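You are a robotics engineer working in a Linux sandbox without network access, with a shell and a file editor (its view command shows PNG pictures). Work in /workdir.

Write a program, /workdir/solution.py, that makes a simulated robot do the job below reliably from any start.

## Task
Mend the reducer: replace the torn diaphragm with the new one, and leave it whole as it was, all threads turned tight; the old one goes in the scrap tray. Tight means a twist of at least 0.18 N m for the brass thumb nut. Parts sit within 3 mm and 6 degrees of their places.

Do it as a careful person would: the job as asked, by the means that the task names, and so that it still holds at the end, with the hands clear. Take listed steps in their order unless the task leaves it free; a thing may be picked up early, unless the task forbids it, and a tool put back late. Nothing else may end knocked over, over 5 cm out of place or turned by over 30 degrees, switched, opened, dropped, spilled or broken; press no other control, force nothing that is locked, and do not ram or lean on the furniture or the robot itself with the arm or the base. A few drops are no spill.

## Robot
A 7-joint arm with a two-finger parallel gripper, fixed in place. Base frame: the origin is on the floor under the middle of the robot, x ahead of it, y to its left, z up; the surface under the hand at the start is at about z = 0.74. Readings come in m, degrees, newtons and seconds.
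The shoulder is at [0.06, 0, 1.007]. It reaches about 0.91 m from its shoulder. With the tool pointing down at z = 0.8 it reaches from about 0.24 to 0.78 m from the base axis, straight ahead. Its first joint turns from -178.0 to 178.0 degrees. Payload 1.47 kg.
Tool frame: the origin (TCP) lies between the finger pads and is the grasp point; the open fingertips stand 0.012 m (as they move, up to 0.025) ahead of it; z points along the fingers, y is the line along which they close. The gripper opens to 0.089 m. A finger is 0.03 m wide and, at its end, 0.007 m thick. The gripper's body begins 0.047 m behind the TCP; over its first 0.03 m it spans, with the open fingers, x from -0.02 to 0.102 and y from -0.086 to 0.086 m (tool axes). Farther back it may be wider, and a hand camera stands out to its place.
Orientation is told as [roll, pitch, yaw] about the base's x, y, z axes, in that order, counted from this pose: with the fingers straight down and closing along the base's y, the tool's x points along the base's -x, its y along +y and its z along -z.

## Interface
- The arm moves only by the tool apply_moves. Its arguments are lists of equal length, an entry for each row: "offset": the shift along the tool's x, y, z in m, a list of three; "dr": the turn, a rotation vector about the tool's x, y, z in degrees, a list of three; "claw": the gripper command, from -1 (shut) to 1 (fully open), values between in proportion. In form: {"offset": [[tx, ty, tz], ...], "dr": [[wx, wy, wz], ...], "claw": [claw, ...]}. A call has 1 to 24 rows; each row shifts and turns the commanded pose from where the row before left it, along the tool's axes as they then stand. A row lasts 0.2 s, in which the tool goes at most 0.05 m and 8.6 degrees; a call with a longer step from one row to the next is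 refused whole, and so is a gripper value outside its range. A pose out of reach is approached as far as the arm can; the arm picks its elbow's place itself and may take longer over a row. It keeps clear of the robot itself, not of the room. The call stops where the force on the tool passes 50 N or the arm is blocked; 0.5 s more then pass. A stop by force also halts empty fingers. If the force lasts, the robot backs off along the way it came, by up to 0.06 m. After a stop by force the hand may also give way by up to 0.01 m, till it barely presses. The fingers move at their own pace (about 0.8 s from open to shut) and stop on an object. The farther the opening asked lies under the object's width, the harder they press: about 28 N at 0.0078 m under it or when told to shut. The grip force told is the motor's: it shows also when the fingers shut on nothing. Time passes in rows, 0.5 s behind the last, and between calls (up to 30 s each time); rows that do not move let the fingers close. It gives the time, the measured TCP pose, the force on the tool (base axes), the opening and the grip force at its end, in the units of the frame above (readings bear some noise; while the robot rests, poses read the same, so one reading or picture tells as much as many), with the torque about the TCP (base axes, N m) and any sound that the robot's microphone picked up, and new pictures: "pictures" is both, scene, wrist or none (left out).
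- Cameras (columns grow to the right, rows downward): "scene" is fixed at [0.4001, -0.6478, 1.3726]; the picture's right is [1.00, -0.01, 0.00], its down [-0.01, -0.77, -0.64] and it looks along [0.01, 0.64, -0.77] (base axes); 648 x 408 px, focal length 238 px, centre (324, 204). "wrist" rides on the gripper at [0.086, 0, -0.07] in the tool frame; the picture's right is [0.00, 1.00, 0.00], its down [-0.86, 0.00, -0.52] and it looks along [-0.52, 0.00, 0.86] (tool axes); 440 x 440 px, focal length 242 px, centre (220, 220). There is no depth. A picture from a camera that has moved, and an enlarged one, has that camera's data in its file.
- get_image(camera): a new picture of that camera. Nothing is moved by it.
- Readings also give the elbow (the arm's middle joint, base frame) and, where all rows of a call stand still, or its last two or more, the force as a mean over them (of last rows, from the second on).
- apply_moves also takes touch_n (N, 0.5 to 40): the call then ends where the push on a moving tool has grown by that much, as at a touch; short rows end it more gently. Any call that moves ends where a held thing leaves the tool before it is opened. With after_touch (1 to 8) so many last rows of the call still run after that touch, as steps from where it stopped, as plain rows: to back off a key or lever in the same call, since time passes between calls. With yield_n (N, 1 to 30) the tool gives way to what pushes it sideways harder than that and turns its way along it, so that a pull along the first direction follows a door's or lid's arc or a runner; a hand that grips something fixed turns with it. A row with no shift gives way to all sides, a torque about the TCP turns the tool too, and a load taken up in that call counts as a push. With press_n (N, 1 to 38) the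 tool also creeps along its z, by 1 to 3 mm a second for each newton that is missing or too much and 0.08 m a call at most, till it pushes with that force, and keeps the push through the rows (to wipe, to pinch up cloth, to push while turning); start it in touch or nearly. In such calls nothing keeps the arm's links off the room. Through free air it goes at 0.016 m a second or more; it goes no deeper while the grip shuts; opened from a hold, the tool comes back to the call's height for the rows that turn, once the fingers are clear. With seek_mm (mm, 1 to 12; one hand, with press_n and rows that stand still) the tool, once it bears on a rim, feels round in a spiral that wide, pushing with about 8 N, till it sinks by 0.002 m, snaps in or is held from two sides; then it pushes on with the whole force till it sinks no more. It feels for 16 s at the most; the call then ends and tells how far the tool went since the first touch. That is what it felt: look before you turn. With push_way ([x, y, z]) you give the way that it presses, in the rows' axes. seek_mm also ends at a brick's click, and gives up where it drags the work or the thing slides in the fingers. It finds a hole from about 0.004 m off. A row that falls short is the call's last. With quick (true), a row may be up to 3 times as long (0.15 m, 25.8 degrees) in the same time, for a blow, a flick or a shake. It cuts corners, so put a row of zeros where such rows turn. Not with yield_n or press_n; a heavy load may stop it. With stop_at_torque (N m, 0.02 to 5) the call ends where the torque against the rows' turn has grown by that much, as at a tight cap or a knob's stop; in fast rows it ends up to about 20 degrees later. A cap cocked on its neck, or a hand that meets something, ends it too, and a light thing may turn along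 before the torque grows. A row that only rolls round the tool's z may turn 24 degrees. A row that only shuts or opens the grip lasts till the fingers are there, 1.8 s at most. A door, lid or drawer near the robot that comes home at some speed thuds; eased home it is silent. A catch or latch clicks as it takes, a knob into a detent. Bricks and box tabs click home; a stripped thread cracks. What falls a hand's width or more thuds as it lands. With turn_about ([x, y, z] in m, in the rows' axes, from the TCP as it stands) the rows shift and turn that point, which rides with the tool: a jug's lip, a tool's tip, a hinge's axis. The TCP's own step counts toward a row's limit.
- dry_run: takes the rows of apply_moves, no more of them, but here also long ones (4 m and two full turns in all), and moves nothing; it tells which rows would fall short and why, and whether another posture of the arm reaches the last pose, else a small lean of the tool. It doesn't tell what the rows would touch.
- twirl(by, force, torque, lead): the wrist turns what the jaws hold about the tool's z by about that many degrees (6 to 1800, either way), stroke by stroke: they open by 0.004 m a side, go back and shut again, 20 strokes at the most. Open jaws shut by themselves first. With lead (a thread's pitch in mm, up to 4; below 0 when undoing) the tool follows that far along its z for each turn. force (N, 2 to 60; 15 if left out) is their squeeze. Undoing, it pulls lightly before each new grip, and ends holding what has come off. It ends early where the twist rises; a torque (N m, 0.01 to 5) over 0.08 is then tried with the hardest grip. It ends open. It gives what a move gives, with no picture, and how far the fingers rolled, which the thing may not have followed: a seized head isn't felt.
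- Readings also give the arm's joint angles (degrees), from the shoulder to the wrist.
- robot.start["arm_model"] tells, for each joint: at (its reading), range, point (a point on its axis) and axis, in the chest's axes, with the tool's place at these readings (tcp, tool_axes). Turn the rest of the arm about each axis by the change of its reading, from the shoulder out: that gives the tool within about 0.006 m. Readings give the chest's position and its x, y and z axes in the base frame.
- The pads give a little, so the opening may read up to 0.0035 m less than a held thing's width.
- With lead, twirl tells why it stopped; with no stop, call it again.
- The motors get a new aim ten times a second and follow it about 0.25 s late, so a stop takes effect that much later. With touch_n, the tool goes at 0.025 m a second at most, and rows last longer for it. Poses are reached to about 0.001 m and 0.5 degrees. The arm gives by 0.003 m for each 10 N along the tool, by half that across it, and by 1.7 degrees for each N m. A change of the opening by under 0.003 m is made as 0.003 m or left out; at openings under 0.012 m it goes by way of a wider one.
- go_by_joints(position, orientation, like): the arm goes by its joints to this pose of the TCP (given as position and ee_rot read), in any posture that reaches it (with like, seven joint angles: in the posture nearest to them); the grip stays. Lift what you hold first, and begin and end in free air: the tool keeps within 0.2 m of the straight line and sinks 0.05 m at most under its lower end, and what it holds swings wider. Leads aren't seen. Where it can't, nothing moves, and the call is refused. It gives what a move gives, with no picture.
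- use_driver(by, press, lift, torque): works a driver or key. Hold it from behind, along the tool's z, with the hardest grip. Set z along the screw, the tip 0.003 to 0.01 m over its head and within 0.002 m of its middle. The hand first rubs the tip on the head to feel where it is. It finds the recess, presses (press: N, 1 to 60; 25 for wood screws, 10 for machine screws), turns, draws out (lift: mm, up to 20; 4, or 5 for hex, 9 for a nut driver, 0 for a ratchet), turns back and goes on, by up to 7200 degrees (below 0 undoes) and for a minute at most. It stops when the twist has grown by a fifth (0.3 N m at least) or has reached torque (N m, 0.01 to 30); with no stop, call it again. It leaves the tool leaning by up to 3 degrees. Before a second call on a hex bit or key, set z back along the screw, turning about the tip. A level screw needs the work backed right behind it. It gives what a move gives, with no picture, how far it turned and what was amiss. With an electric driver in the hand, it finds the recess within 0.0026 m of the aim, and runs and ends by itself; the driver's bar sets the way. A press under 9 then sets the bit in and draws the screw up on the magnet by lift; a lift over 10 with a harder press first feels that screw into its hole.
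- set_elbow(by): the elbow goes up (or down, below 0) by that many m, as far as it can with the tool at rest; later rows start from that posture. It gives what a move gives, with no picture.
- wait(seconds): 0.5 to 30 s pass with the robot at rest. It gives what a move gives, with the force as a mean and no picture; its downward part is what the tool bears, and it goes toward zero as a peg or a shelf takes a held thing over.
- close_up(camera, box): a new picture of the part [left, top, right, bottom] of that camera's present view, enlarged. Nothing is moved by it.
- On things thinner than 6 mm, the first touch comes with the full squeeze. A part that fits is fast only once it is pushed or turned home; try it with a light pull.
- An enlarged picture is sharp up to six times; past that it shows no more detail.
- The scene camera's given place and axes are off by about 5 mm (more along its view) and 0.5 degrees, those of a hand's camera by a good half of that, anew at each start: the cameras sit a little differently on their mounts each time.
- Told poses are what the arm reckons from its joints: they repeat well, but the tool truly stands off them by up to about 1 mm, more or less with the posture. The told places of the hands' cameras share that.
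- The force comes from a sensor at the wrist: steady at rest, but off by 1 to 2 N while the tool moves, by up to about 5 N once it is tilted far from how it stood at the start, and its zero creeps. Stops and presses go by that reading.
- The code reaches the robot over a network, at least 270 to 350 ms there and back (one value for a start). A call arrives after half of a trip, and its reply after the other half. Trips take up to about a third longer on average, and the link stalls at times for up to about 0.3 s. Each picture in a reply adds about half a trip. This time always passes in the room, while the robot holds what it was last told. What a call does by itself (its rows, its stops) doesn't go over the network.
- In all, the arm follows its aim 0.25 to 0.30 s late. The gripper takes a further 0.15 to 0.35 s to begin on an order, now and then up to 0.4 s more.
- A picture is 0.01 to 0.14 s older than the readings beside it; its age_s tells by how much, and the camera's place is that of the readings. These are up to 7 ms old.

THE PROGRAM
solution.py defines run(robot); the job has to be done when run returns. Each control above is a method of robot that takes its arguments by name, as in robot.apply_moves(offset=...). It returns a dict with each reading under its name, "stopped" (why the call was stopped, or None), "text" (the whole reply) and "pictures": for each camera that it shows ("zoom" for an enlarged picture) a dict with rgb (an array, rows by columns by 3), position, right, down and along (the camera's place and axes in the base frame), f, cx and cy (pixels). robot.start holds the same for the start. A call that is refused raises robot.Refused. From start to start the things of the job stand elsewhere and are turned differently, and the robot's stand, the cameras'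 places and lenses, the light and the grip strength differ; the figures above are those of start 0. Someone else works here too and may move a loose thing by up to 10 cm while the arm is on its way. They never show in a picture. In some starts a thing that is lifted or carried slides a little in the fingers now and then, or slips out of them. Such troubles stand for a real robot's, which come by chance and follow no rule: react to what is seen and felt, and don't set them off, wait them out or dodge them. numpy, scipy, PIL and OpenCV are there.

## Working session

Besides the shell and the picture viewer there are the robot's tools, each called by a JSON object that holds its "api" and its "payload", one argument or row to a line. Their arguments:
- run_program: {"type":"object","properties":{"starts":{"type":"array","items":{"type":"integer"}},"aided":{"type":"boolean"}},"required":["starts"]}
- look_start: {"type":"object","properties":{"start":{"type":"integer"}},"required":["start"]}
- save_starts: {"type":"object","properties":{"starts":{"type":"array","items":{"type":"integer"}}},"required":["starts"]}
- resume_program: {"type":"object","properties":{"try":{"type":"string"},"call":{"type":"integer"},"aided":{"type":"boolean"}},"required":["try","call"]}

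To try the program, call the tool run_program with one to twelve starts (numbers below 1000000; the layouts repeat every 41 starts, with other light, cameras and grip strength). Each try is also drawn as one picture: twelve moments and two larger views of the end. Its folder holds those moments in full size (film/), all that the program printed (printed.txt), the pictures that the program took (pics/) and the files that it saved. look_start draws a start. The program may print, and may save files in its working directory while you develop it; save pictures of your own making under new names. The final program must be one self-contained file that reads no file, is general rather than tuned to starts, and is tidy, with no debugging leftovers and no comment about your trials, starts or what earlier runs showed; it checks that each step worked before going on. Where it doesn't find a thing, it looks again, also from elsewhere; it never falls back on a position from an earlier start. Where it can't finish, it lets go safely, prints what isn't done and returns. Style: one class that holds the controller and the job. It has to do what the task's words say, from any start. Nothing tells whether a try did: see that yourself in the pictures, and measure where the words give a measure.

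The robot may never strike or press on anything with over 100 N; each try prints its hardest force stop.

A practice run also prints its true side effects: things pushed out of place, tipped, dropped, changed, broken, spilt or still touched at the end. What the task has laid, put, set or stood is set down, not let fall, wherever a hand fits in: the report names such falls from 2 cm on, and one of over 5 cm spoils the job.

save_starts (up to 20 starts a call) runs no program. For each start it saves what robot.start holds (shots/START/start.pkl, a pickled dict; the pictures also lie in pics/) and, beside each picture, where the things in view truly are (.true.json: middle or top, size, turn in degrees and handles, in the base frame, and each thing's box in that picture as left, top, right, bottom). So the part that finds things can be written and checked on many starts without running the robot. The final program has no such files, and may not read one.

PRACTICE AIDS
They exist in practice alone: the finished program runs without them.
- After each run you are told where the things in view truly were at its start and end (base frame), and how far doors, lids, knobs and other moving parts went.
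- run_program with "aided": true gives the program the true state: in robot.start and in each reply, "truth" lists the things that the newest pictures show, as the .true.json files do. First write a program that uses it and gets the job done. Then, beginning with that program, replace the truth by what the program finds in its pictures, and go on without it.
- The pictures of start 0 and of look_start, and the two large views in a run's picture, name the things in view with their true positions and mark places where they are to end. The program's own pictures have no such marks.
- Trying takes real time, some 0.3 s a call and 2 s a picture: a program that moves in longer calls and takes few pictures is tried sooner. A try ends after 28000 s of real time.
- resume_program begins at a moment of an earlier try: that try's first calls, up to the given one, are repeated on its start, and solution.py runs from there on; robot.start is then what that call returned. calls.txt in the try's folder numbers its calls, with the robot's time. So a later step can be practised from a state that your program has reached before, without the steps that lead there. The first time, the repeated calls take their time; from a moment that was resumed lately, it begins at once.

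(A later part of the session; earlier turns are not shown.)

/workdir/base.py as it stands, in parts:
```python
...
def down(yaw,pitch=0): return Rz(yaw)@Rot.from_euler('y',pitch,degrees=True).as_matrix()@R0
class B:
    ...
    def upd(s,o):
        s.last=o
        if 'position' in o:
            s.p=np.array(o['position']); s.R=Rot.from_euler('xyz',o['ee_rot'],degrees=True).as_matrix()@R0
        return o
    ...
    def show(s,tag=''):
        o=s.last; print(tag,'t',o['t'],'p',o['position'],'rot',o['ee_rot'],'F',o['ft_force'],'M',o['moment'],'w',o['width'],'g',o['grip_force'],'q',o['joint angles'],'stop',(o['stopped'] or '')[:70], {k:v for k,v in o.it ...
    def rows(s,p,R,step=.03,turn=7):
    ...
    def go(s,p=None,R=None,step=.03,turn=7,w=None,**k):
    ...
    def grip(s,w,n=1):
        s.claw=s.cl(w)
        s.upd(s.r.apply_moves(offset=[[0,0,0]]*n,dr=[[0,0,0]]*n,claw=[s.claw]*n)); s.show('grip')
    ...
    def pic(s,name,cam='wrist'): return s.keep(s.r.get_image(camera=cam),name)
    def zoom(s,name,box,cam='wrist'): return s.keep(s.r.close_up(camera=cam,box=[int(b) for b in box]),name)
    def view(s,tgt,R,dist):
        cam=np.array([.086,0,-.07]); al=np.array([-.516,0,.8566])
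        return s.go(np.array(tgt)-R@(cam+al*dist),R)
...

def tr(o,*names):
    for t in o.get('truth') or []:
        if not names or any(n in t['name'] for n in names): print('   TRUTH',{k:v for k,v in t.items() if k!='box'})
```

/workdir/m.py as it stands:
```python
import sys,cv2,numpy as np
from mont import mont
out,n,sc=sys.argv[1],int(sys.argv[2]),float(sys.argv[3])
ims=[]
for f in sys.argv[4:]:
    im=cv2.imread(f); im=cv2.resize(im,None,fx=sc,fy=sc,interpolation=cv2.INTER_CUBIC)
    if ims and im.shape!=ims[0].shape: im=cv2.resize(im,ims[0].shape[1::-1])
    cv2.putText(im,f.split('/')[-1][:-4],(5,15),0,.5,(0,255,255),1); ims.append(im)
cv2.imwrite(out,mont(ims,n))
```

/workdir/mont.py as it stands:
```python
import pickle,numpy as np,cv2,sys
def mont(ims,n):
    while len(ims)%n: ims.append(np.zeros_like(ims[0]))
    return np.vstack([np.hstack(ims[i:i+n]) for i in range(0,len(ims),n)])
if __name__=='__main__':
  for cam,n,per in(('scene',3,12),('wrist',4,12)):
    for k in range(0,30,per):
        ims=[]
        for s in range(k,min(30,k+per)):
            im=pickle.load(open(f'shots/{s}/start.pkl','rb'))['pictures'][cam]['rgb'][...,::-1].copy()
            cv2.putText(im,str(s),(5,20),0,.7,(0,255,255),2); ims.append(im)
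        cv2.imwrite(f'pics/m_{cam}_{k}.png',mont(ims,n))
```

View /workdir/pics/a.png

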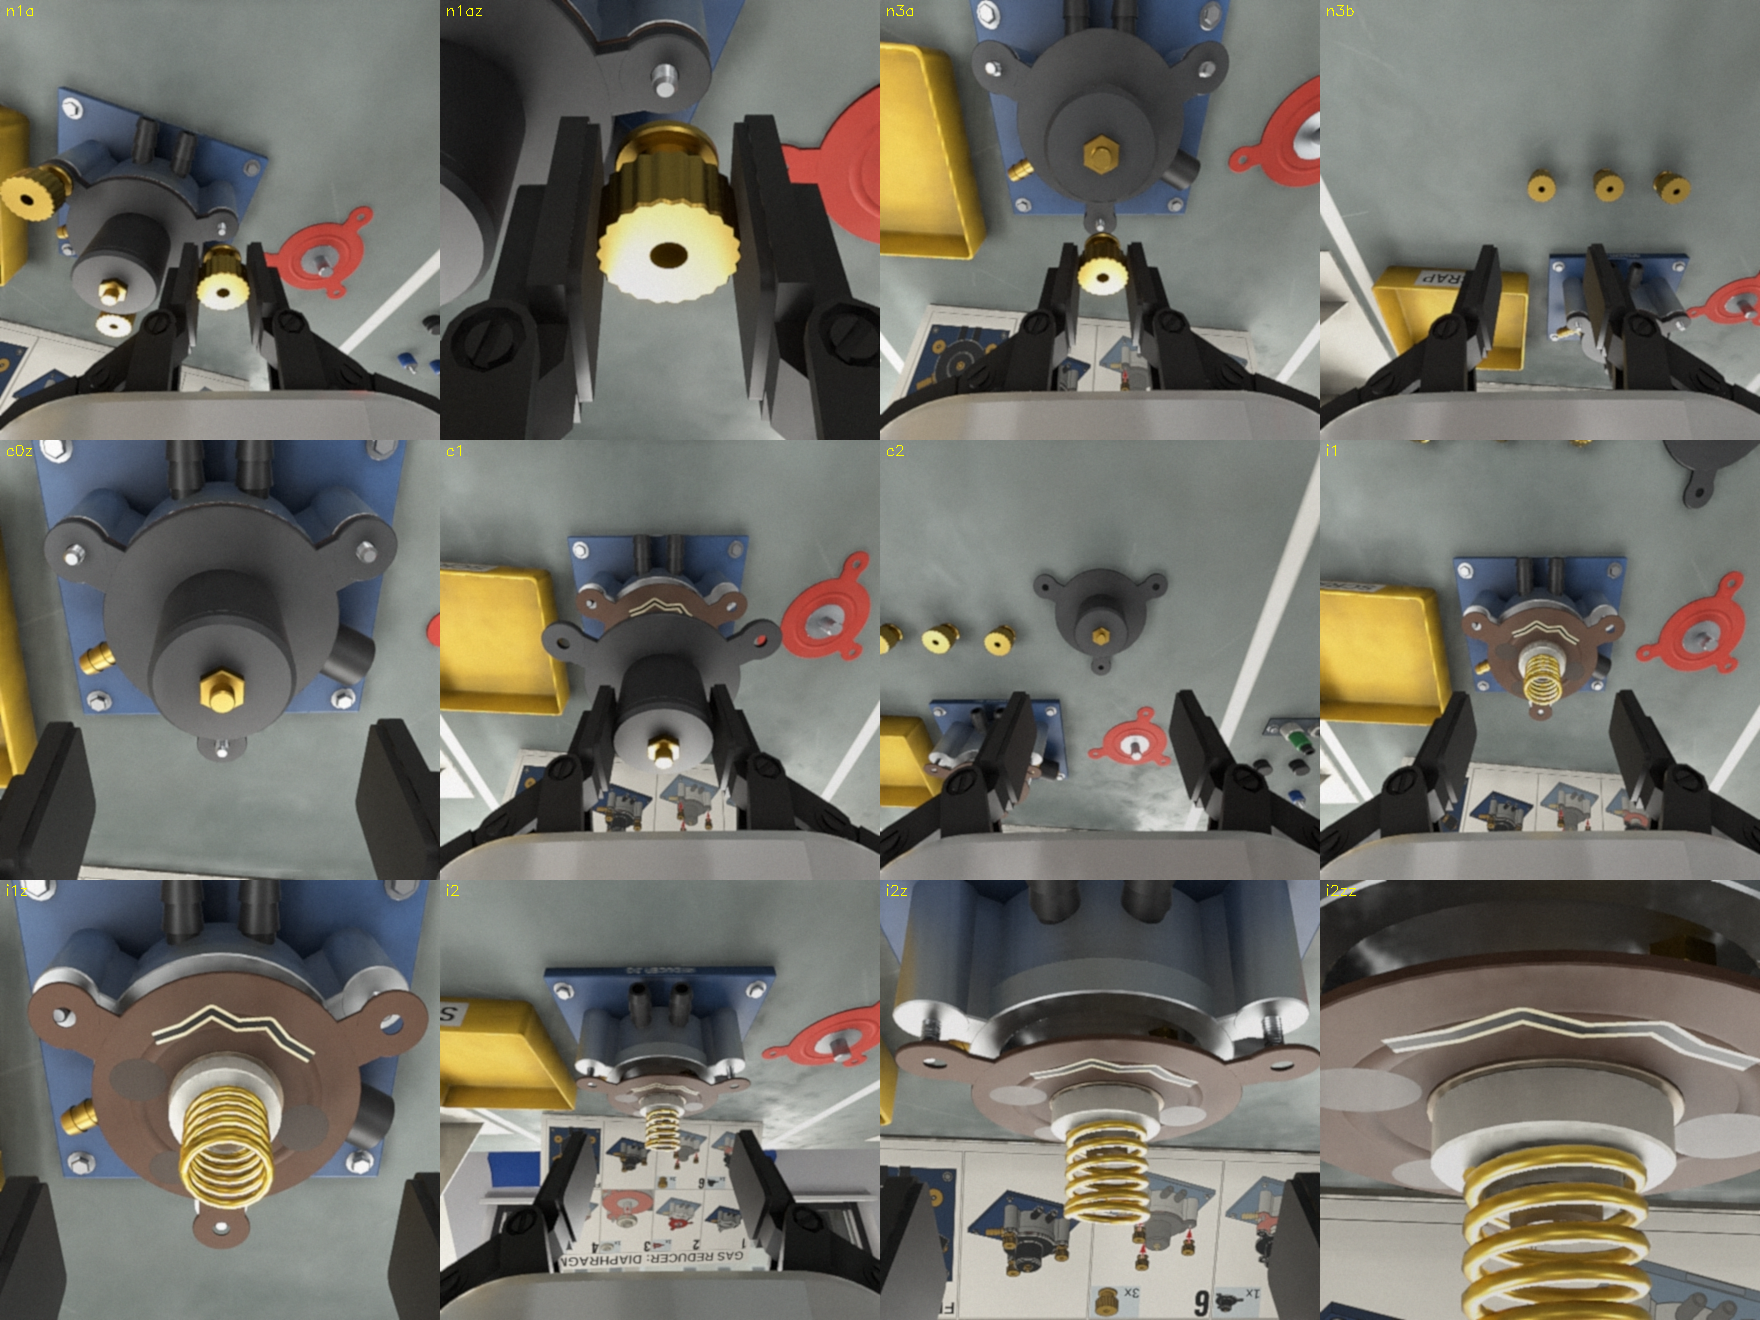

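```bash
cd /workdir; grep -n -E " 4(2[6-9]|3[0-9])\." runs/007*/calls.txt; python3 - <<'E'
s=open('base.py').read()
i=s.index('def tr(')
s=s[:i]+'''def tr(o,*names):
    print('   T',[(t['name'][-9:],t['centre'],t['yaw'],t['tilt'],t['foot_top_z']) for t in o.get('truth') or [] if any(n in t['name'] for n in names)])
'''
s=s.replace("'q',o['joint angles'],","").replace("'t','position'","'mean force','t','position'")
open('base.py','w').write(s)
E
cat > e5.py <<'E'
def run(robot):
    b=B(robot)
    b.go([.66,0,.845],down(0),step=.01); b.grip(0)
    for i in range(16):
        o=b.upd(robot.apply_moves(offset=[[0,0,-.001],[0,0,-.001]],dr=[[0,0,0]]*2,claw=[-1]*2,pictures='both')); b.show(); tr(o,'torn','cover','spring')
E
cat base.py e5.py > solution.py
```

```text
123:123 426.2 s apply_moves
124:124 426.5 s get_image
125:125 428.9 s apply_moves
126:126 429.3 s get_image
127:127 429.8 s close_up
128:128 432.0 s apply_moves
129:129 434.2 s apply_moves
130:130 436.2 s apply_moves
131:131 439.5 s apply_moves
132:132 439.8 s get_image
```

{"api": "resume_program", "payload": {
  "try": "007_start2",
  "call": 125,
  "aided": true
}}

```text
start 2: the program ran to its end; ended at 459 s after 18 calls; force stops 0; side effects: rd cover is still touched; picture: runs/008_start2/film.png
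truly, at the start (base frame, m): diaphragm middle [0.679, 0.167, 0.751], turned -160.0 degrees; reducer cover middle [0.673, 0.0, 0.827], turned -90.0 degrees; brass thumb nut middle [0.72, 0.0, 0.817], turned -90.0 degrees; brass thumb nut middle [0.63, 0.052, 0.817], turned -90.0 degrees; brass thumb nut middle [0.63, -0.052, 0.817], turned -90.0 degrees; torn diaphragm middle [0.673, 0.0, 0.809], turned -90.0 degrees; scrap top [0.692, -0.194, 0.744], turned -94.0 degrees
truly, at the end (base frame, m): diaphragm middle [0.679, 0.167, 0.751], turned -160.0 degrees; reducer cover middle [0.673, 0.001, 0.858], turned -90.0 degrees; brass thumb nut middle [0.499, -0.089, 0.752], turned -90.0 degrees; brass thumb nut middle [0.501, 0.03, 0.752], turned 88.0 degrees; brass thumb nut middle [0.499, -0.029, 0.752], turned -89.0 degrees; torn diaphragm middle [0.672, -0.001, 0.809], turned -90.0 degrees; scrap top [0.692, -0.194, 0.744], turned -94.0 degrees; scrap tray middle [0.692, -0.194, 0.757], turned -94.0 degrees; reducer leaflet middle [0.999, -0.016, 0.873], turned -98.0 degrees; coil cap middle [0.72, 0.375, 0.747], turned -90.0 degrees
 [0.01, 0.05, -0.01] w 0.048 g 27.7 stop  {}
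   T [('cer cover', [0.673, 0.001, 0.841], -90.0, 0, [0.813, 0.869]), ('diaphragm', [0.672, -0.001, 0.809], -90.0, 0, [0.798, 0.82])]
 t 445.6 p [0.6593, 0.0006, 0.8604] rot [0.1, -0.1, -0.3] F [0.1, -0.4, -2.0] M [0.05, 0.03, -0.02] w 0.048 g 27.8 stop  {}
   T [('cer cover', [0.673, 0.001, 0.843], -90.0, 0, [0.815, 0.871]), ('diaphragm', [0.672, -0.001, 0.809], -90.0, 0, [0.798, 0.82])]
 t 447.2 p [0.6592, 0.0006, 0.8625] rot [0.1, -0.1, -0.3] F [0.0, -0.2, -2.1] M [0.02, 0.01, -0.01] w 0.048 g 27.6 stop  {}
   T [('cer cover', [0.673, 0.001, 0.845], -90.0, 0, [0.817, 0.873]), ('diaphragm', [0.672, -0.001, 0.809], -90.0, 0, [0.798, 0.82])]
 t 448.8 p [0.659, 0.0006, 0.8644] rot [0.0, -0.1, -0.3] F [0.1, -0.3, -2.0] M [0.03, 0.03, -0.02] w 0.048 g 27.8 stop  {}
   T [('cer cover', [0.673, 0.001, 0.847], -90.0, 0, [0.819, 0.875]), ('diaphragm', [0.672, -0.001, 0.809], -90.0, 0, [0.798, 0.82])]
 t 450.4 p [0.6588, 0.0006, 0.8662] rot [0.0, -0.1, -0.3] F [0.1, -0.4, -2.1] M [0.04, 0.03, -0.02] w 0.048 g 28.1 stop  {}
   T [('cer cover', [0.673, 0.001, 0.848], -90.0, 0, [0.821, 0.876]), ('diaphragm', [0.672, -0.001, 0.809], -90.0, 0, [0.798, 0.82])]
 t 452.0 p [0.6589, 0.0007, 0.8682] rot [0.0, -0.1, -0.3] F [0.0, -0.2, -2.0] M [0.01, 0.01, -0.02] w 0.048 g 27.8 stop  {}
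   T [('cer cover', [0.673, 0.001, 0.851], -90.0, 0, [0.823, 0.878]), ('diaphragm', [0.672, -0.001, 0.809], -90.0, 0, [0.798, 0.82])]
 t 453.6 p [0.6588, 0.0006, 0.8701] rot [0.1, -0.1, -0.3] F [-0.1, -0.3, -2.1] M [0.03, -0.01, -0.02] w 0.048 g 27.2 stop  {}
   T [('cer cover', [0.673, 0.001, 0.852], -90.0, 0, [0.825, 0.88]), ('diaphragm', [0.672, -0.001, 0.809], -90.0, 0, [0.798, 0.82])]
 t 455.1 p [0.6596, -0.0003, 0.8725] rot [0.1, -0.1, -0.3] F [0.0, -0.1, -2.1] M [-0.01, 0.02, -0.02] w 0.048 g 27.9 stop  {}
   T [('cer cover', [0.673, 0.0, 0.855], -90.0, 0, [0.827, 0.883]), ('diaphragm', [0.672, -0.001, 0.809], -90.0, 0, [0.798, 0.82])]
 t 456.7 p [0.6591, 0.0005, 0.8742] rot [0.1, -0.1, -0.3] F [-0.1, -0.1, -2.1] M [0.0, -0.01, -0.01] w 0.048 g 27.8 stop  {}
   T [('cer cover', [0.673, 0.001, 0.856], -90.0, 0, [0.829, 0.884]), ('diaphragm', [0.672, -0.001, 0.809], -90.0, 0, [0.798, 0.82])]
 t 458.3 p [0.659, 0.0006, 0.8764] rot [0.1, -0.1, -0.3] F [0.0, -0.2, -1.9] M [0.0, 0.01, -0.01] w 0.048 g 28.2 stop  {}
   T [('cer cover', [0.673, 0.001, 0.859], -90.0, 0, [0.831, 0.886]), ('diaphragm', [0.672, -0.001, 0.809], -90.0, 0, [0.798, 0.82])]
```

```bash
cd /workdir; cut -c1-210 runs/008*/printed.txt | head -24
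```

```text
go [0.66  0.    0.845] t 431.0 p [0.66, 0.0006, 0.8453] rot [0.0, 0.1, -0.2] F [0.2, -0.3, -0.1] M [0.03, 0.03, -0.02] w 0.0694 g 0.0 stop  {}
grip t 433.2 p [0.6592, -0.0002, 0.8449] rot [0.0, -0.1, -0.3] F [-1.0, -2.8, 0.1] M [0.03, 0.03, 0.03] w 0.048 g 27.8 stop  {}
 t 434.4 p [0.6595, 0.0002, 0.8459] rot [-0.1, 0.0, -0.2] F [-0.3, -1.5, -2.9] M [-0.04, 0.06, 0.05] w 0.048 g 27.7 stop  {}
   T [('cer cover', [0.673, 0.001, 0.828], -90.0, 0, [0.8, 0.856]), ('diaphragm', [0.673, 0.001, 0.81], -90.0, 0, [0.799, 0.821])]
 t 436.1 p [0.6593, 0.0001, 0.8485] rot [0.0, -0.1, -0.2] F [-0.3, -1.2, -3.2] M [-0.04, 0.06, 0.04] w 0.048 g 27.9 stop  {}
   T [('cer cover', [0.673, 0.001, 0.831], -90.0, 0, [0.803, 0.858]), ('diaphragm', [0.673, 0.001, 0.812], -90.0, 0, [0.801, 0.823])]
 t 437.7 p [0.6594, -0.0002, 0.8497] rot [0.0, -0.1, -0.2] F [0.1, -0.6, -3.0] M [0.01, 0.07, 0.0] w 0.048 g 27.7 stop  {}
   T [('cer cover', [0.673, 0.0, 0.832], -90.0, 0, [0.804, 0.86]), ('diaphragm', [0.673, 0.0, 0.814], -90.0, 0, [0.803, 0.825])]
 t 439.2 p [0.6591, -0.0002, 0.8521] rot [0.0, -0.1, -0.3] F [0.0, -0.5, -2.2] M [0.05, 0.03, -0.02] w 0.048 g 27.9 stop  {}
   T [('cer cover', [0.673, 0.0, 0.834], -90.0, 0, [0.806, 0.862]), ('diaphragm', [0.672, 0.0, 0.81], -90.0, 1, [0.798, 0.823])]
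 t 440.8 p [0.6597, 0.0001, 0.8543] rot [0.0, 0.0, -0.4] F [-1.3, -1.3, -1.6] M [-0.03, 0.05, -0.08] w 0.048 g 27.8 stop  {}
   T [('cer cover', [0.674, 0.001, 0.837], -90.0, 0, [0.809, 0.865]), ('diaphragm', [0.672, -0.001, 0.809], -90.0, 0, [0.798, 0.82])]
 t 442.4 p [0.6595, 0.0009, 0.8564] rot [0.1, -0.1, -0.3] F [0.2, -0.2, -2.1] M [0.0, 0.05, -0.01] w 0.048 g 28.0 stop  {}
   T [('cer cover', [0.673, 0.001, 0.839], -90.0, 0, [0.811, 0.866]), ('diaphragm', [0.672, -0.001, 0.809], -90.0, 0, [0.798, 0.82])]
 t 444.0 p [0.6595, 0.0007, 0.8583] rot [0.1, -0.1, -0.3] F [0.2, -0.2, -2.2] M [0.01, 0.05, -0.01] w 0.048 g 27.7 stop  {}
   T [('cer cover', [0.673, 0.001, 0.841], -90.0, 0, [0.813, 0.869]), ('diaphragm', [0.672, -0.001, 0.809], -90.0, 0, [0.798, 0.82])]
 t 445.6 p [0.6593, 0.0006, 0.8604] rot [0.1, -0.1, -0.3] F [0.1, -0.4, -2.0] M [0.05, 0.03, -0.02] w 0.048 g 27.8 stop  {}
   T [('cer cover', [0.673, 0.001, 0.843], -90.0, 0, [0.815, 0.871]), ('diaphragm', [0.672, -0.001, 0.809], -90.0, 0, [0.798, 0.82])]
 t 447.2 p [0.6592, 0.0006, 0.8625] rot [0.1, -0.1, -0.3] F [0.0, -0.2, -2.1] M [0.02, 0.01, -0.01] w 0.048 g 27.6 stop  {}
   T [('cer cover', [0.673, 0.001, 0.845], -90.0, 0, [0.817, 0.873]), ('diaphragm', [0.672, -0.001, 0.809], -90.0, 0, [0.798, 0.82])]
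 t 448.8 p [0.659, 0.0006, 0.8644] rot [0.0, -0.1, -0.3] F [0.1, -0.3, -2.0] M [0.03, 0.03, -0.02] w 0.048 g 27.8 stop  {}
   T [('cer cover', [0.673, 0.001, 0.847], -90.0, 0, [0.819, 0.875]), ('diaphragm', [0.672, -0.001, 0.809], -90.0, 0, [0.798, 0.82])]
 t 450.4 p [0.6588, 0.0006, 0.8662] rot [0.0, -0.1, -0.3] F [0.1, -0.4, -2.1] M [0.04, 0.03, -0.02] w 0.048 g 28.1 stop  {}
   T [('cer cover', [0.673, 0.001, 0.848], -90.0, 0, [0.821, 0.876]), ('diaphragm', [0.672, -0.001, 0.809], -90.0, 0, [0.798, 0.82])]
```

```bash
cd /workdir; cat > e5.py <<'E'
def st(b,robot,dz,n=1,wait=0):
    for i in range(n):
        o=b.upd(robot.apply_moves(offset=[[0,0,-dz]]+[[0,0,0]]*(3+wait),dr=[[0,0,0]]*(4+wait),claw=[b.claw]*(4+wait),pictures='wrist'))
        print(o['t'],o['position'],o['mean force'],o['width'],[(t['name'][-6:],t['foot_top_z'][0]) for t in o['truth'] if any(k in t['name'] for k in('torn','cover','spring'))],o.get('sound',''))
def run(robot):
    b=B(robot)
    b.go([.66,0,.845],down(0),step=.01); b.grip(0)
    st(b,robot,.003); st(b,robot,0,3,10); st(b,robot,.002); st(b,robot,0,2,10); st(b,robot,.002); st(b,robot,0,2,10)
    b.go([.66,0,.91],down(0),step=.005)
    b.go([.48,.13,.91],down(0)); b.go([.48,.13,.8],down(0)); b.go([.48,.13,.77],down(0),step=.002,touch_n=3); b.grip(.07); b.go([.48,.13,.9])
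    c=[.66,0,.81]
    b.view(c,down(0),.2); tr(b.pic('i1'),'torn','spring'); b.zoom('i1z',[130,130,310,310])
    b.go([.66,0,.9],w=.05); b.go([.66,0,.845],step=.01); b.grip(.024); b.pic('s0')
    st(b,robot,.002,6)
    b.go([.66,0,.89],step=.005); tr(b.pic('s1'),'torn','spring'); b.zoom('s1z',[140,180,300,340])
    b.go([.44,-.03,.89]); b.go([.44,-.03,.79]); b.go([.44,-.03,.765],step=.002,touch_n=3); b.grip(.05); b.go([.44,-.03,.84]); b.pic('s2'); b.zoom('s2z',[160,130,280,250]); b.go([.44,-.03,.89])
    b.view(c,down(0),.2); tr(b.pic('j1'),'torn','spring'); b.zoom('j1z',[170,170,270,270])
    b.view(c,down(0,-35),.2); b.zoom('j2z',[180,180,260,260])
    b.go([.66,0,.9],down(0),w=.06); b.go([.66,0,.828],step=.01); b.grip(.033); b.pic('t0')
    st(b,robot,.002,8)
    b.go([.66,0,.88],step=.005); tr(b.pic('t1'),'torn','spring'); b.zoom('t1z',[140,160,300,320])
    b.go([.44,-.1,.88]); b.go([.44,-.1,.785]); b.go([.44,-.1,.76],step=.002,touch_n=3); b.grip(.06); b.go([.44,-.1,.83]); b.pic('t2'); b.zoom('t2z',[160,130,280,250]); b.go([.44,-.1,.89])
    b.view(c,down(0),.2); tr(b.pic('k1'),'torn','spring'); b.zoom('k1z',[130,130,310,310])
    b.go([.66,0,.9],down(0),w=.035); b.go([.66,0,.83],step=.01); b.grip(0); b.pic('u0')
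    st(b,robot,.003,5)
    b.go([.66,0,.88],step=.005); tr(b.pic('u1'),'torn','spring')
    b.go([.692,-.194,.88]); b.pic('u2'); b.go([.68,-.194,.79]); b.go([.68,-.194,.76],step=.002,touch_n=3); b.grip(.035); b.go([.68,-.194,.88]); tr(b.pic('u3'),'torn')
    b.view(c,down(0),.2); b.pic('l1'); b.zoom('l1z',[130,130,310,310])
    b.view(c,down(0,-35),.2); b.zoom('l2z',[130,130,310,310]); b.zoom('l2zz',[125,170,185,230]);b.view(c,down(0),.2)
E
cat base.py e5.py > solution.py
```

```text
(no output)
```

{"api": "resume_program", "payload": {
  "try": "007_start2",
  "call": 125,
  "aided": true
}}

```text
start 2: the program ran to its end; ended at 600 s after 98 calls; force stops 0; side effects: none; picture: runs/009_start2/film.png
truly, at the start (base frame, m): diaphragm middle [0.679, 0.167, 0.751], turned -160.0 degrees; reducer cover middle [0.673, 0.0, 0.827], turned -90.0 degrees; brass thumb nut middle [0.72, 0.0, 0.817], turned -90.0 degrees; brass thumb nut middle [0.63, 0.052, 0.817], turned -90.0 degrees; brass thumb nut middle [0.63, -0.052, 0.817], turned -90.0 degrees; torn diaphragm middle [0.673, 0.0, 0.809], turned -90.0 degrees; scrap top [0.692, -0.194, 0.744], turned -94.0 degrees
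truly, at the end (base frame, m): diaphragm middle [0.679, 0.167, 0.751], turned -160.0 degrees; spring seat middle [0.441, -0.1, 0.747], turned -90.0 degrees; reducer spring middle [0.441, -0.029, 0.755], turned -90.0 degrees; reducer cover middle [0.494, 0.131, 0.767], turned -90.0 degrees; brass thumb nut middle [0.499, -0.089, 0.752], turned -90.0 degrees; brass thumb nut middle [0.501, 0.03, 0.752], turned 88.0 degrees; brass thumb nut middle [0.499, -0.029, 0.752], turned -89.0 degrees; torn diaphragm middle [0.693, -0.194, 0.755], turned -90.0 degrees; scrap top [0.692, -0.194, 0.744], turned -94.0 degrees; scrap tray middle [0.692, -0.194, 0.757], turned -94.0 degrees; reducer leaflet middle [0.999, -0.016, 0.873], turned -98.0 degrees; coil cap middle [0.72, 0.375, 0.747], turned -90.0 degrees
74, 0.755]), ('diaphragm', [0.673, 0.001, 0.809], -90.0, 0, [0.798, 0.82])]
go [0.66 0.   0.9 ] t 563.9 p [0.66, -0.0011, 0.8997] rot [0.2, 0.0, -0.2] F [0.4, -0.4, -0.3] M [0.03, 0.05, -0.01] w 0.0351 g 0.0 stop  {}
go [0.66 0.   0.83] t 566.1 p [0.66, -0.0, 0.83] rot [0.2, 0.0, -0.2] F [0.4, -0.7, -0.5] M [0.07, 0.06, -0.01] w 0.0351 g 0.0 stop  {}
grip t 567.6 p [0.6595, -0.001, 0.8298] rot [0.1, 0.1, -0.2] F [-1.2, -3.2, 0.1] M [-0.11, 0.19, -0.04] w 0.0137 g 28.1 stop  {}
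569.7 [0.6597, -0.0011, 0.8307] [-1.37, -2.43, -4.4] 0.0137 [(' cover', 0.74), ('phragm', 0.799)] 
571.6 [0.6595, -0.001, 0.8336] [-1.91, -2.46, -6.04] 0.0137 [(' cover', 0.74), ('phragm', 0.8)] 
573.4 [0.6594, -0.001, 0.8367] [-2.27, -2.76, -5.64] 0.0137 [(' cover', 0.74), ('phragm', 0.802)] 
575.2 [0.6593, -0.0009, 0.8396] [-2.22, -2.4, -5.89] 0.0137 [(' cover', 0.74), ('phragm', 0.804)] 
577.0 [0.659, -0.0012, 0.8429] [-2.24, -2.66, -5.58] 0.0137 [(' cover', 0.74), ('phragm', 0.807)] 
go [0.66 0.   0.88] t 579.6 p [0.6605, 0.0017, 0.8819] rot [0.2, 0.0, -0.2] F [0.4, -0.6, -1.2] M [0.07, 0.06, -0.02] w 0.0097 g 28.1 stop  {}
   T [('diaphragm', [0.673, 0.002, 0.861], -90.0, 3, [0.847, 0.876])]
go [ 0.692 -0.194  0.88 ] t 582.4 p [0.6931, -0.1928, 0.8793] rot [0.1, 0.0, 0.1] F [0.3, -0.2, -1.3] M [0.02, 0.05, -0.01] w 0.0097 g 27.5 stop  {}
go [ 0.68  -0.194  0.79 ] t 584.5 p [0.6802, -0.1946, 0.7912] rot [0.0, -0.1, 0.0] F [0.2, -0.3, -0.8] M [0.02, 0.04, -0.01] w 0.0097 g 28.0 stop  {}
go [ 0.68  -0.194  0.76 ] t 587.3 p [0.6803, -0.195, 0.7774] rot [0.0, 0.0, 0.0] F [0.4, -0.5, -0.9] M [0.05, 0.06, -0.01] w 0.0097 g 27.4 stop stopped in row 10: the force on the tool changed by as much as was ask {}
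grip t 589.0 p [0.6803, -0.195, 0.7775] rot [0.0, -0.1, 0.0] F [0.4, -0.6, -0.5] M [0.07, 0.06, -0.01] w 0.0351 g 0.1 stop  {}
go [ 0.68  -0.194  0.88 ] t 590.6 p [0.6792, -0.1941, 0.88] rot [0.0, -0.1, 0.0] F [0.3, -0.5, -0.6] M [0.06, 0.04, -0.02] w 0.0351 g 0.1 stop  {}
   T [('diaphragm', [0.693, -0.194, 0.755], -90.0, 0, [0.744, 0.766])]
go [0.6428 0.     0.9113] t 593.4 p [0.6436, -0.0001, 0.9113] rot [-0.1, -0.1, -0.1] F [0.4, -0.4, -0.6] M [0.05, 0.05, -0.01] w 0.0351 g 0.0 stop  {}
go [0.5878 0.     0.8831] t 596.3 p [0.5876, 0.0006, 0.8834] rot [0.1, -35.0, 0.2] F [0.3, -0.7, -0.8] M [0.07, -0.03, 0.06] w 0.0351 g 0.0 stop  {}
go [0.6428 0.     0.9113] t 599.4 p [0.6429, -0.0005, 0.9113] rot [-0.1, 0.2, -0.1] F [0.5, -0.4, -0.7] M [0.01, 0.08, -0.01] w 0.0351 g 0.2 stop  {}
```

```bash
cd /workdir; grep -v -E "^go.*stop  \{" runs/009*/printed.txt | cut -c1-230; R=$(ls -d runs/009*); python3 m.py pics/a.png 4 1 $R/{s1z,s2z,j1z,j2z,t1z,t2z,k1z,u1,u3,l1z,l2z,l2zz}.png
```

```text
grip t 433.2 p [0.6592, -0.0002, 0.8449] rot [0.0, -0.1, -0.3] F [-1.0, -2.8, 0.1] M [0.03, 0.03, 0.03] w 0.048 g 27.8 stop  {}
434.9 [0.6595, 0.0001, 0.8469] [-0.53, -1.27, -2.61] 0.048 [(' cover', 0.802), ('phragm', 0.8)] 
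438.7 [0.6595, 0.0002, 0.8469] [-1.12, -2.26, -2.41] 0.048 [(' cover', 0.801), ('phragm', 0.8)] 
442.5 [0.6595, 0.0002, 0.847] [-1.13, -2.29, -2.41] 0.048 [(' cover', 0.801), ('phragm', 0.798)] 
446.3 [0.6595, 0.0002, 0.847] [-1.19, -2.28, -2.37] 0.048 [(' cover', 0.801), ('phragm', 0.798)] 
448.2 [0.6594, -0.0001, 0.8496] [-0.38, -1.48, -2.16] 0.048 [(' cover', 0.804), ('phragm', 0.798)] 
452.0 [0.6594, -0.0001, 0.8495] [-0.19, -0.85, -1.96] 0.048 [(' cover', 0.804), ('phragm', 0.798)] 
455.8 [0.6594, -0.0001, 0.8495] [-0.22, -0.8, -2.04] 0.048 [(' cover', 0.804), ('phragm', 0.798)] 
457.6 [0.6594, -0.0003, 0.8512] [-0.13, -0.59, -2.12] 0.048 [(' cover', 0.806), ('phragm', 0.798)] 
461.4 [0.6594, -0.0003, 0.8511] [-0.07, -0.46, -2.07] 0.048 [(' cover', 0.806), ('phragm', 0.798)] 
465.3 [0.6594, -0.0003, 0.8511] [-0.06, -0.48, -2.09] 0.048 [(' cover', 0.806), ('phragm', 0.798)] 
go [0.48 0.13 0.77] t 475.8 p [0.48, 0.1304, 0.7849] rot [0.0, -0.1, 0.1] F [-0.4, -0.6, -0.1] M [0.02, -0.07, -0.03] w 0.048 g 27.8 stop stopped in row 11: the force on the tool changed by as much as was ask {}
grip t 477.5 p [0.48, 0.1304, 0.7849] rot [0.0, 0.0, 0.1] F [-0.1, -0.2, -0.3] M [0.01, -0.01, -0.01] w 0.0706 g 0.1 stop  {}
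   T [('ring seat', [0.66, 0.0, 0.809], -90.0, 0, [0.801, 0.816]), ('er spring', [0.661, 0.0, 0.825], -90.0, 0, [0.81, 0.84]), ('diaphragm', [0.673, 0.0, 0.809], -90.0, 0, [0.798, 0.82])]
grip t 488.0 p [0.6604, -0.0005, 0.8448] rot [-0.2, 0.1, 0.2] F [0.1, -0.4, -0.2] M [0.03, 0.03, -0.01] w 0.0281 g 18.3 stop  {}
490.2 [0.6604, -0.0005, 0.8468] [0.14, -0.32, -0.62] 0.0281 [('g seat', 0.801), ('spring', 0.812), (' cover', 0.74), ('phragm', 0.798)] 
492.0 [0.6604, -0.0006, 0.8486] [-0.02, -0.18, -0.73] 0.0281 [('g seat', 0.801), ('spring', 0.814), (' cover', 0.74), ('phragm', 0.798)] 
493.8 [0.6605, -0.0005, 0.8507] [0.03, -0.26, -0.55] 0.0281 [('g seat', 0.801), ('spring', 0.816), (' cover', 0.74), ('phragm', 0.798)] 
495.6 [0.6603, -0.0006, 0.8524] [0.02, -0.18, -0.57] 0.0281 [('g seat', 0.801), ('spring', 0.818), (' cover', 0.74), ('phragm', 0.798)] 
497.4 [0.6604, -0.0005, 0.8542] [-0.17, -0.27, -0.55] 0.0281 [('g seat', 0.801), ('spring', 0.82), (' cover', 0.74), ('phragm', 0.798)] 
499.3 [0.6604, -0.0003, 0.8562] [0.19, -0.42, -0.73] 0.0281 [('g seat', 0.801), ('spring', 0.821), (' cover', 0.74), ('phragm', 0.798)] 
   T [('ring seat', [0.66, 0.0, 0.809], -90.0, 0, [0.801, 0.816]), ('er spring', [0.66, 0.0, 0.871], -90.0, 0, [0.856, 0.886]), ('diaphragm', [0.673, 0.0, 0.809], -90.0, 0, [0.798, 0.82])]
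go [ 0.44  -0.03   0.765] t 509.8 p [0.4401, -0.0296, 0.7744] rot [-0.1, -0.1, 0.2] F [0.0, -0.3, 0.1] M [0.03, 0.04, -0.01] w 0.0281 g 18.3 stop stopped in row 11: the force on the tool changed by as much as was ask {}
grip t 511.3 p [0.4402, -0.0296, 0.7744] rot [-0.1, -0.1, 0.2] F [0.2, -0.2, -0.3] M [0.0, 0.04, -0.01] w 0.0499 g 0.0 stop  {}
   T [('ring seat', [0.66, 0.0, 0.809], -90.0, 0, [0.801, 0.816]), ('er spring', [0.441, -0.029, 0.755], -90.0, 0, [0.74, 0.77]), ('diaphragm', [0.673, 0.0, 0.809], -90.0, 0, [0.798, 0.82])]
grip t 527.1 p [0.6601, 0.0, 0.8285] rot [-0.1, 0.2, 0.3] F [0.0, -0.2, -0.1] M [0.02, 0.0, 0.0] w 0.0367 g 18.8 stop  {}
529.2 [0.6602, -0.0001, 0.83] [0.13, -0.41, -0.6] 0.0367 [('g seat', 0.803), (' cover', 0.74), ('phragm', 0.798)] 
531.0 [0.6603, -0.0, 0.8322] [0.08, -0.36, -0.63] 0.0367 [('g seat', 0.805), (' cover', 0.74), ('phragm', 0.798)] 
532.9 [0.6602, -0.0, 0.8342] [0.05, -0.33, -0.6] 0.0367 [('g seat', 0.807), (' cover', 0.74), ('phragm', 0.798)] 
534.7 [0.6603, -0.0001, 0.836] [0.15, -0.45, -0.7] 0.0367 [('g seat', 0.809), (' cover', 0.74), ('phragm', 0.798)] 
536.5 [0.6602, 0.0003, 0.838] [0.15, -0.35, -0.83] 0.0367 [('g seat', 0.811), (' cover', 0.74), ('phragm', 0.798)] 
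538.3 [0.6602, 0.0001, 0.8399] [0.22, -0.36, -0.69] 0.0367 [('g seat', 0.813), (' cover', 0.74), ('phragm', 0.798)] 
540.1 [0.6601, 0.0001, 0.8421] [0.28, -0.34, -0.59] 0.0367 [('g seat', 0.815), (' cover', 0.74), ('phragm', 0.798)] 
542.0 [0.6601, 0.0003, 0.844] [0.24, -0.41, -0.73] 0.0367 [('g seat', 0.817), (' cover', 0.74), ('phragm', 0.798)] 
   T [('ring seat', [0.66, 0.0, 0.861], -90.0, 0, [0.853, 0.868]), ('diaphragm', [0.673, 0.001, 0.809], -90.0, 0, [0.798, 0.82])]
go [ 0.44 -0.1   0.76] t 553.2 p [0.4404, -0.1003, 0.7669] rot [-0.1, 0.2, 0.3] F [0.1, -0.5, -0.4] M [0.04, 0.03, -0.01] w 0.0367 g 18.3 stop stopped in row 12: the force on the tool changed by as much as was ask {}
grip t 554.8 p [0.4405, -0.1003, 0.7669] rot [-0.1, 0.2, 0.3] F [0.2, -0.5, -0.7] M [0.04, 0.04, -0.01] w 0.0601 g 0.0 stop  {}
   T [('ring seat', [0.441, -0.1, 0.747], -90.0, 0, [0.74, 0.755]), ('diaphragm', [0.673, 0.001, 0.809], -90.0, 0, [0.798, 0.82])]
grip t 567.6 p [0.6595, -0.001, 0.8298] rot [0.1, 0.1, -0.2] F [-1.2, -3.2, 0.1] M [-0.11, 0.19, -0.04] w 0.0137 g 28.1 stop  {}
569.7 [0.6597, -0.0011, 0.8307] [-1.37, -2.43, -4.4] 0.0137 [(' cover', 0.74), ('phragm', 0.799)] 
571.6 [0.6595, -0.001, 0.8336] [-1.91, -2.46, -6.04] 0.0137 [(' cover', 0.74), ('phragm', 0.8)] 
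573.4 [0.6594, -0.001, 0.8367] [-2.27, -2.76, -5.64] 0.0137 [(' cover', 0.74), ('phragm', 0.802)] 
575.2 [0.6593, -0.0009, 0.8396] [-2.22, -2.4, -5.89] 0.0137 [(' cover', 0.74), ('phragm', 0.804)] 
577.0 [0.659, -0.0012, 0.8429] [-2.24, -2.66, -5.58] 0.0137 [(' cover', 0.74), ('phragm', 0.807)] 
   T [('diaphragm', [0.673, 0.002, 0.861], -90.0, 3, [0.847, 0.876])]
go [ 0.68  -0.194  0.76 ] t 587.3 p [0.6803, -0.195, 0.7774] rot [0.0, 0.0, 0.0] F [0.4, -0.5, -0.9] M [0.05, 0.06, -0.01] w 0.0097 g 27.4 stop stopped in row 10: the force on the tool changed by as much as was ask {}
grip t 589.0 p [0.6803, -0.195, 0.7775] rot [0.0, -0.1, 0.0] F [0.4, -0.6, -0.5] M [0.07, 0.06, -0.01] w 0.0351 g 0.1 stop  {}
   T [('diaphragm', [0.693, -0.194, 0.755], -90.0, 0, [0.744, 0.766])]
```

View /workdir/pics/a.png

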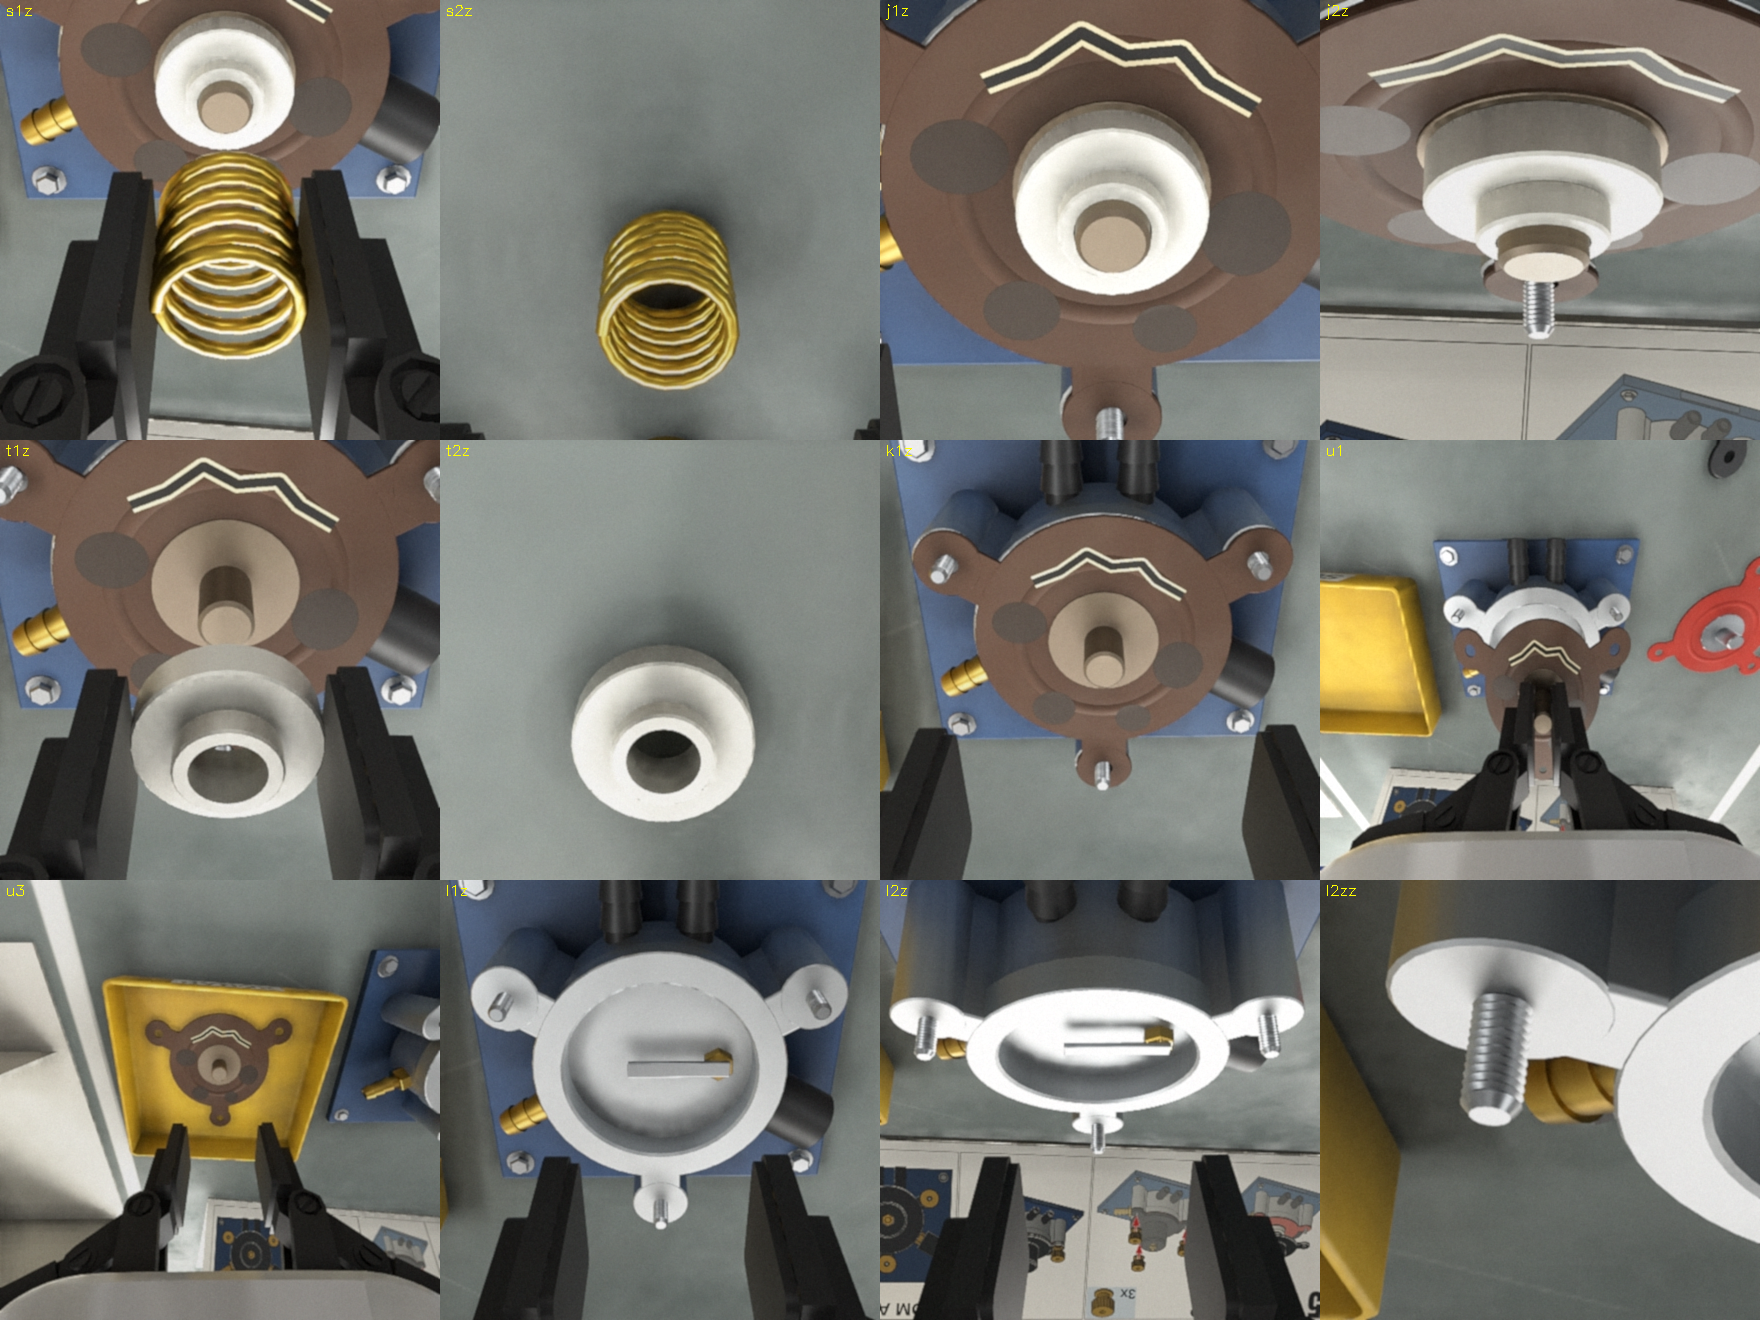

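```bash
cd /workdir; tail -1 runs/009*/calls.txt; cat > e6.py <<'E'
def st(b,robot,dz,n=1,key='',near=(.66,0)):
    for i in range(n):
        o=b.upd(robot.apply_moves(offset=[[0,0,-dz]]+[[0,0,0]]*3,dr=[[0,0,0]]*4,claw=[b.claw]*4,pictures='wrist'))
        print('S',o['position'],o['mean force'],o['moment'],o['width'],[(t['centre'][:2],t['foot_top_z'][0],t['yaw'],t['tilt']) for t in o['truth'] if t['name']==key and np.hypot(*(np.array(t['centre'][:2])-b.p[:2]))<.03],o.get('sound',''))
def fine(b,p,R):
    p=np.array(p)
    for i in range(3):
        b.go(p,R,step=.005)
        if np.linalg.norm(b.p-p)<.0003: break
def run(robot):
    b=B(robot)
    # bbox centre is 0.0125 along local +y
    a=np.radians(-160+90); d=np.array([.679,.167])-.0128*np.array([np.cos(a),np.sin(a)])
    b.go([*d,.9],down(50)); fine(b,[*d,.7695],down(50)); b.grip(0); b.go([*d,.86],step=.01); tr(b.pic('a0'),'diaph')
    b.go([.66,0,.86],down(0)); fine(b,[.66,0,.846],down(0)); b.pic('a1'); b.zoom('a1z',[90,130,350,390])
    st(b,robot,-.002,10,'diaphragm')
    b.grip(.035); b.go([.66,0,.89],step=.01); b.pic('a2'); b.zoom('a2z',[120,120,320,320])
    b.go([.441,-.1,.89],w=.06); b.go([.441,-.1,.78]); fine(b,[.441,-.1,.767],down(0)); b.grip(.03); b.go([.441,-.1,.87]); b.go([.66,0,.87]); fine(b,[.6605,0.0005,.85],down(0)); b.zoom('b1z',[150,190,290,330])
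    st(b,robot,-.002,12,'spring seat')
    b.grip(.06); b.go([.66,0,.89],step=.01); b.zoom('b2z',[120,120,320,320])
    b.go([.441,-.029,.89],w=.05); b.go([.441,-.029,.79]); fine(b,[.4405,-.029,.775],down(0)); b.grip(.024); b.go([.441,-.029,.88]); b.go([.66,0,.88]); fine(b,[.66,0,.858],down(0)); b.zoom('c1z',[150,190,290,330])
    st(b,robot,-.002,8,'reducer spring')
    b.grip(.05); b.go([.66,0,.91],step=.01); b.zoom('c2z',[120,120,320,320])
    b.go([.481,.131,.91],w=.07); b.go([.481,.131,.8]); fine(b,[.481,.131,.785],down(0)); b.grip(0); b.go([.481,.131,.9]); b.go([.66,0,.9]); fine(b,[.66,0,.89],down(0)); b.pic('d0')
    st(b,robot,-.006,5,'reducer cover'); b.pic('d1'); b.zoom('d1z',[70,110,370,410])
    st(b,robot,-.002,9,'reducer cover')
    b.grip(.07); b.go([.66,0,.91],step=.01); b.zoom('d2z',[120,120,320,320])
    b.go([.499,-.029,.89],w=.045); b.go([.499,-.029,.79]); fine(b,[.499,-.029,.772],down(0)); b.grip(0); b.go([.499,-.029,.87]); b.go([.63,-.052,.87]); fine(b,[.63,-.052,.848],down(0)); b.zoom('e1z',[150,190,290,330])
    st(b,robot,-.001,7,'brass thumb nut')
    o=b.upd(robot.apply_moves(offset=[[0,0,.00005]]*12,dr=[[0,0,22.5]]*12,claw=[-1]*12)); st(b,robot,0,1,'brass thumb nut')
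    st(b,robot,-.001*-1,3,'brass thumb nut')
E
cat base.py e6.py > solution.py
```

```text
223 599.4 s apply_moves
```

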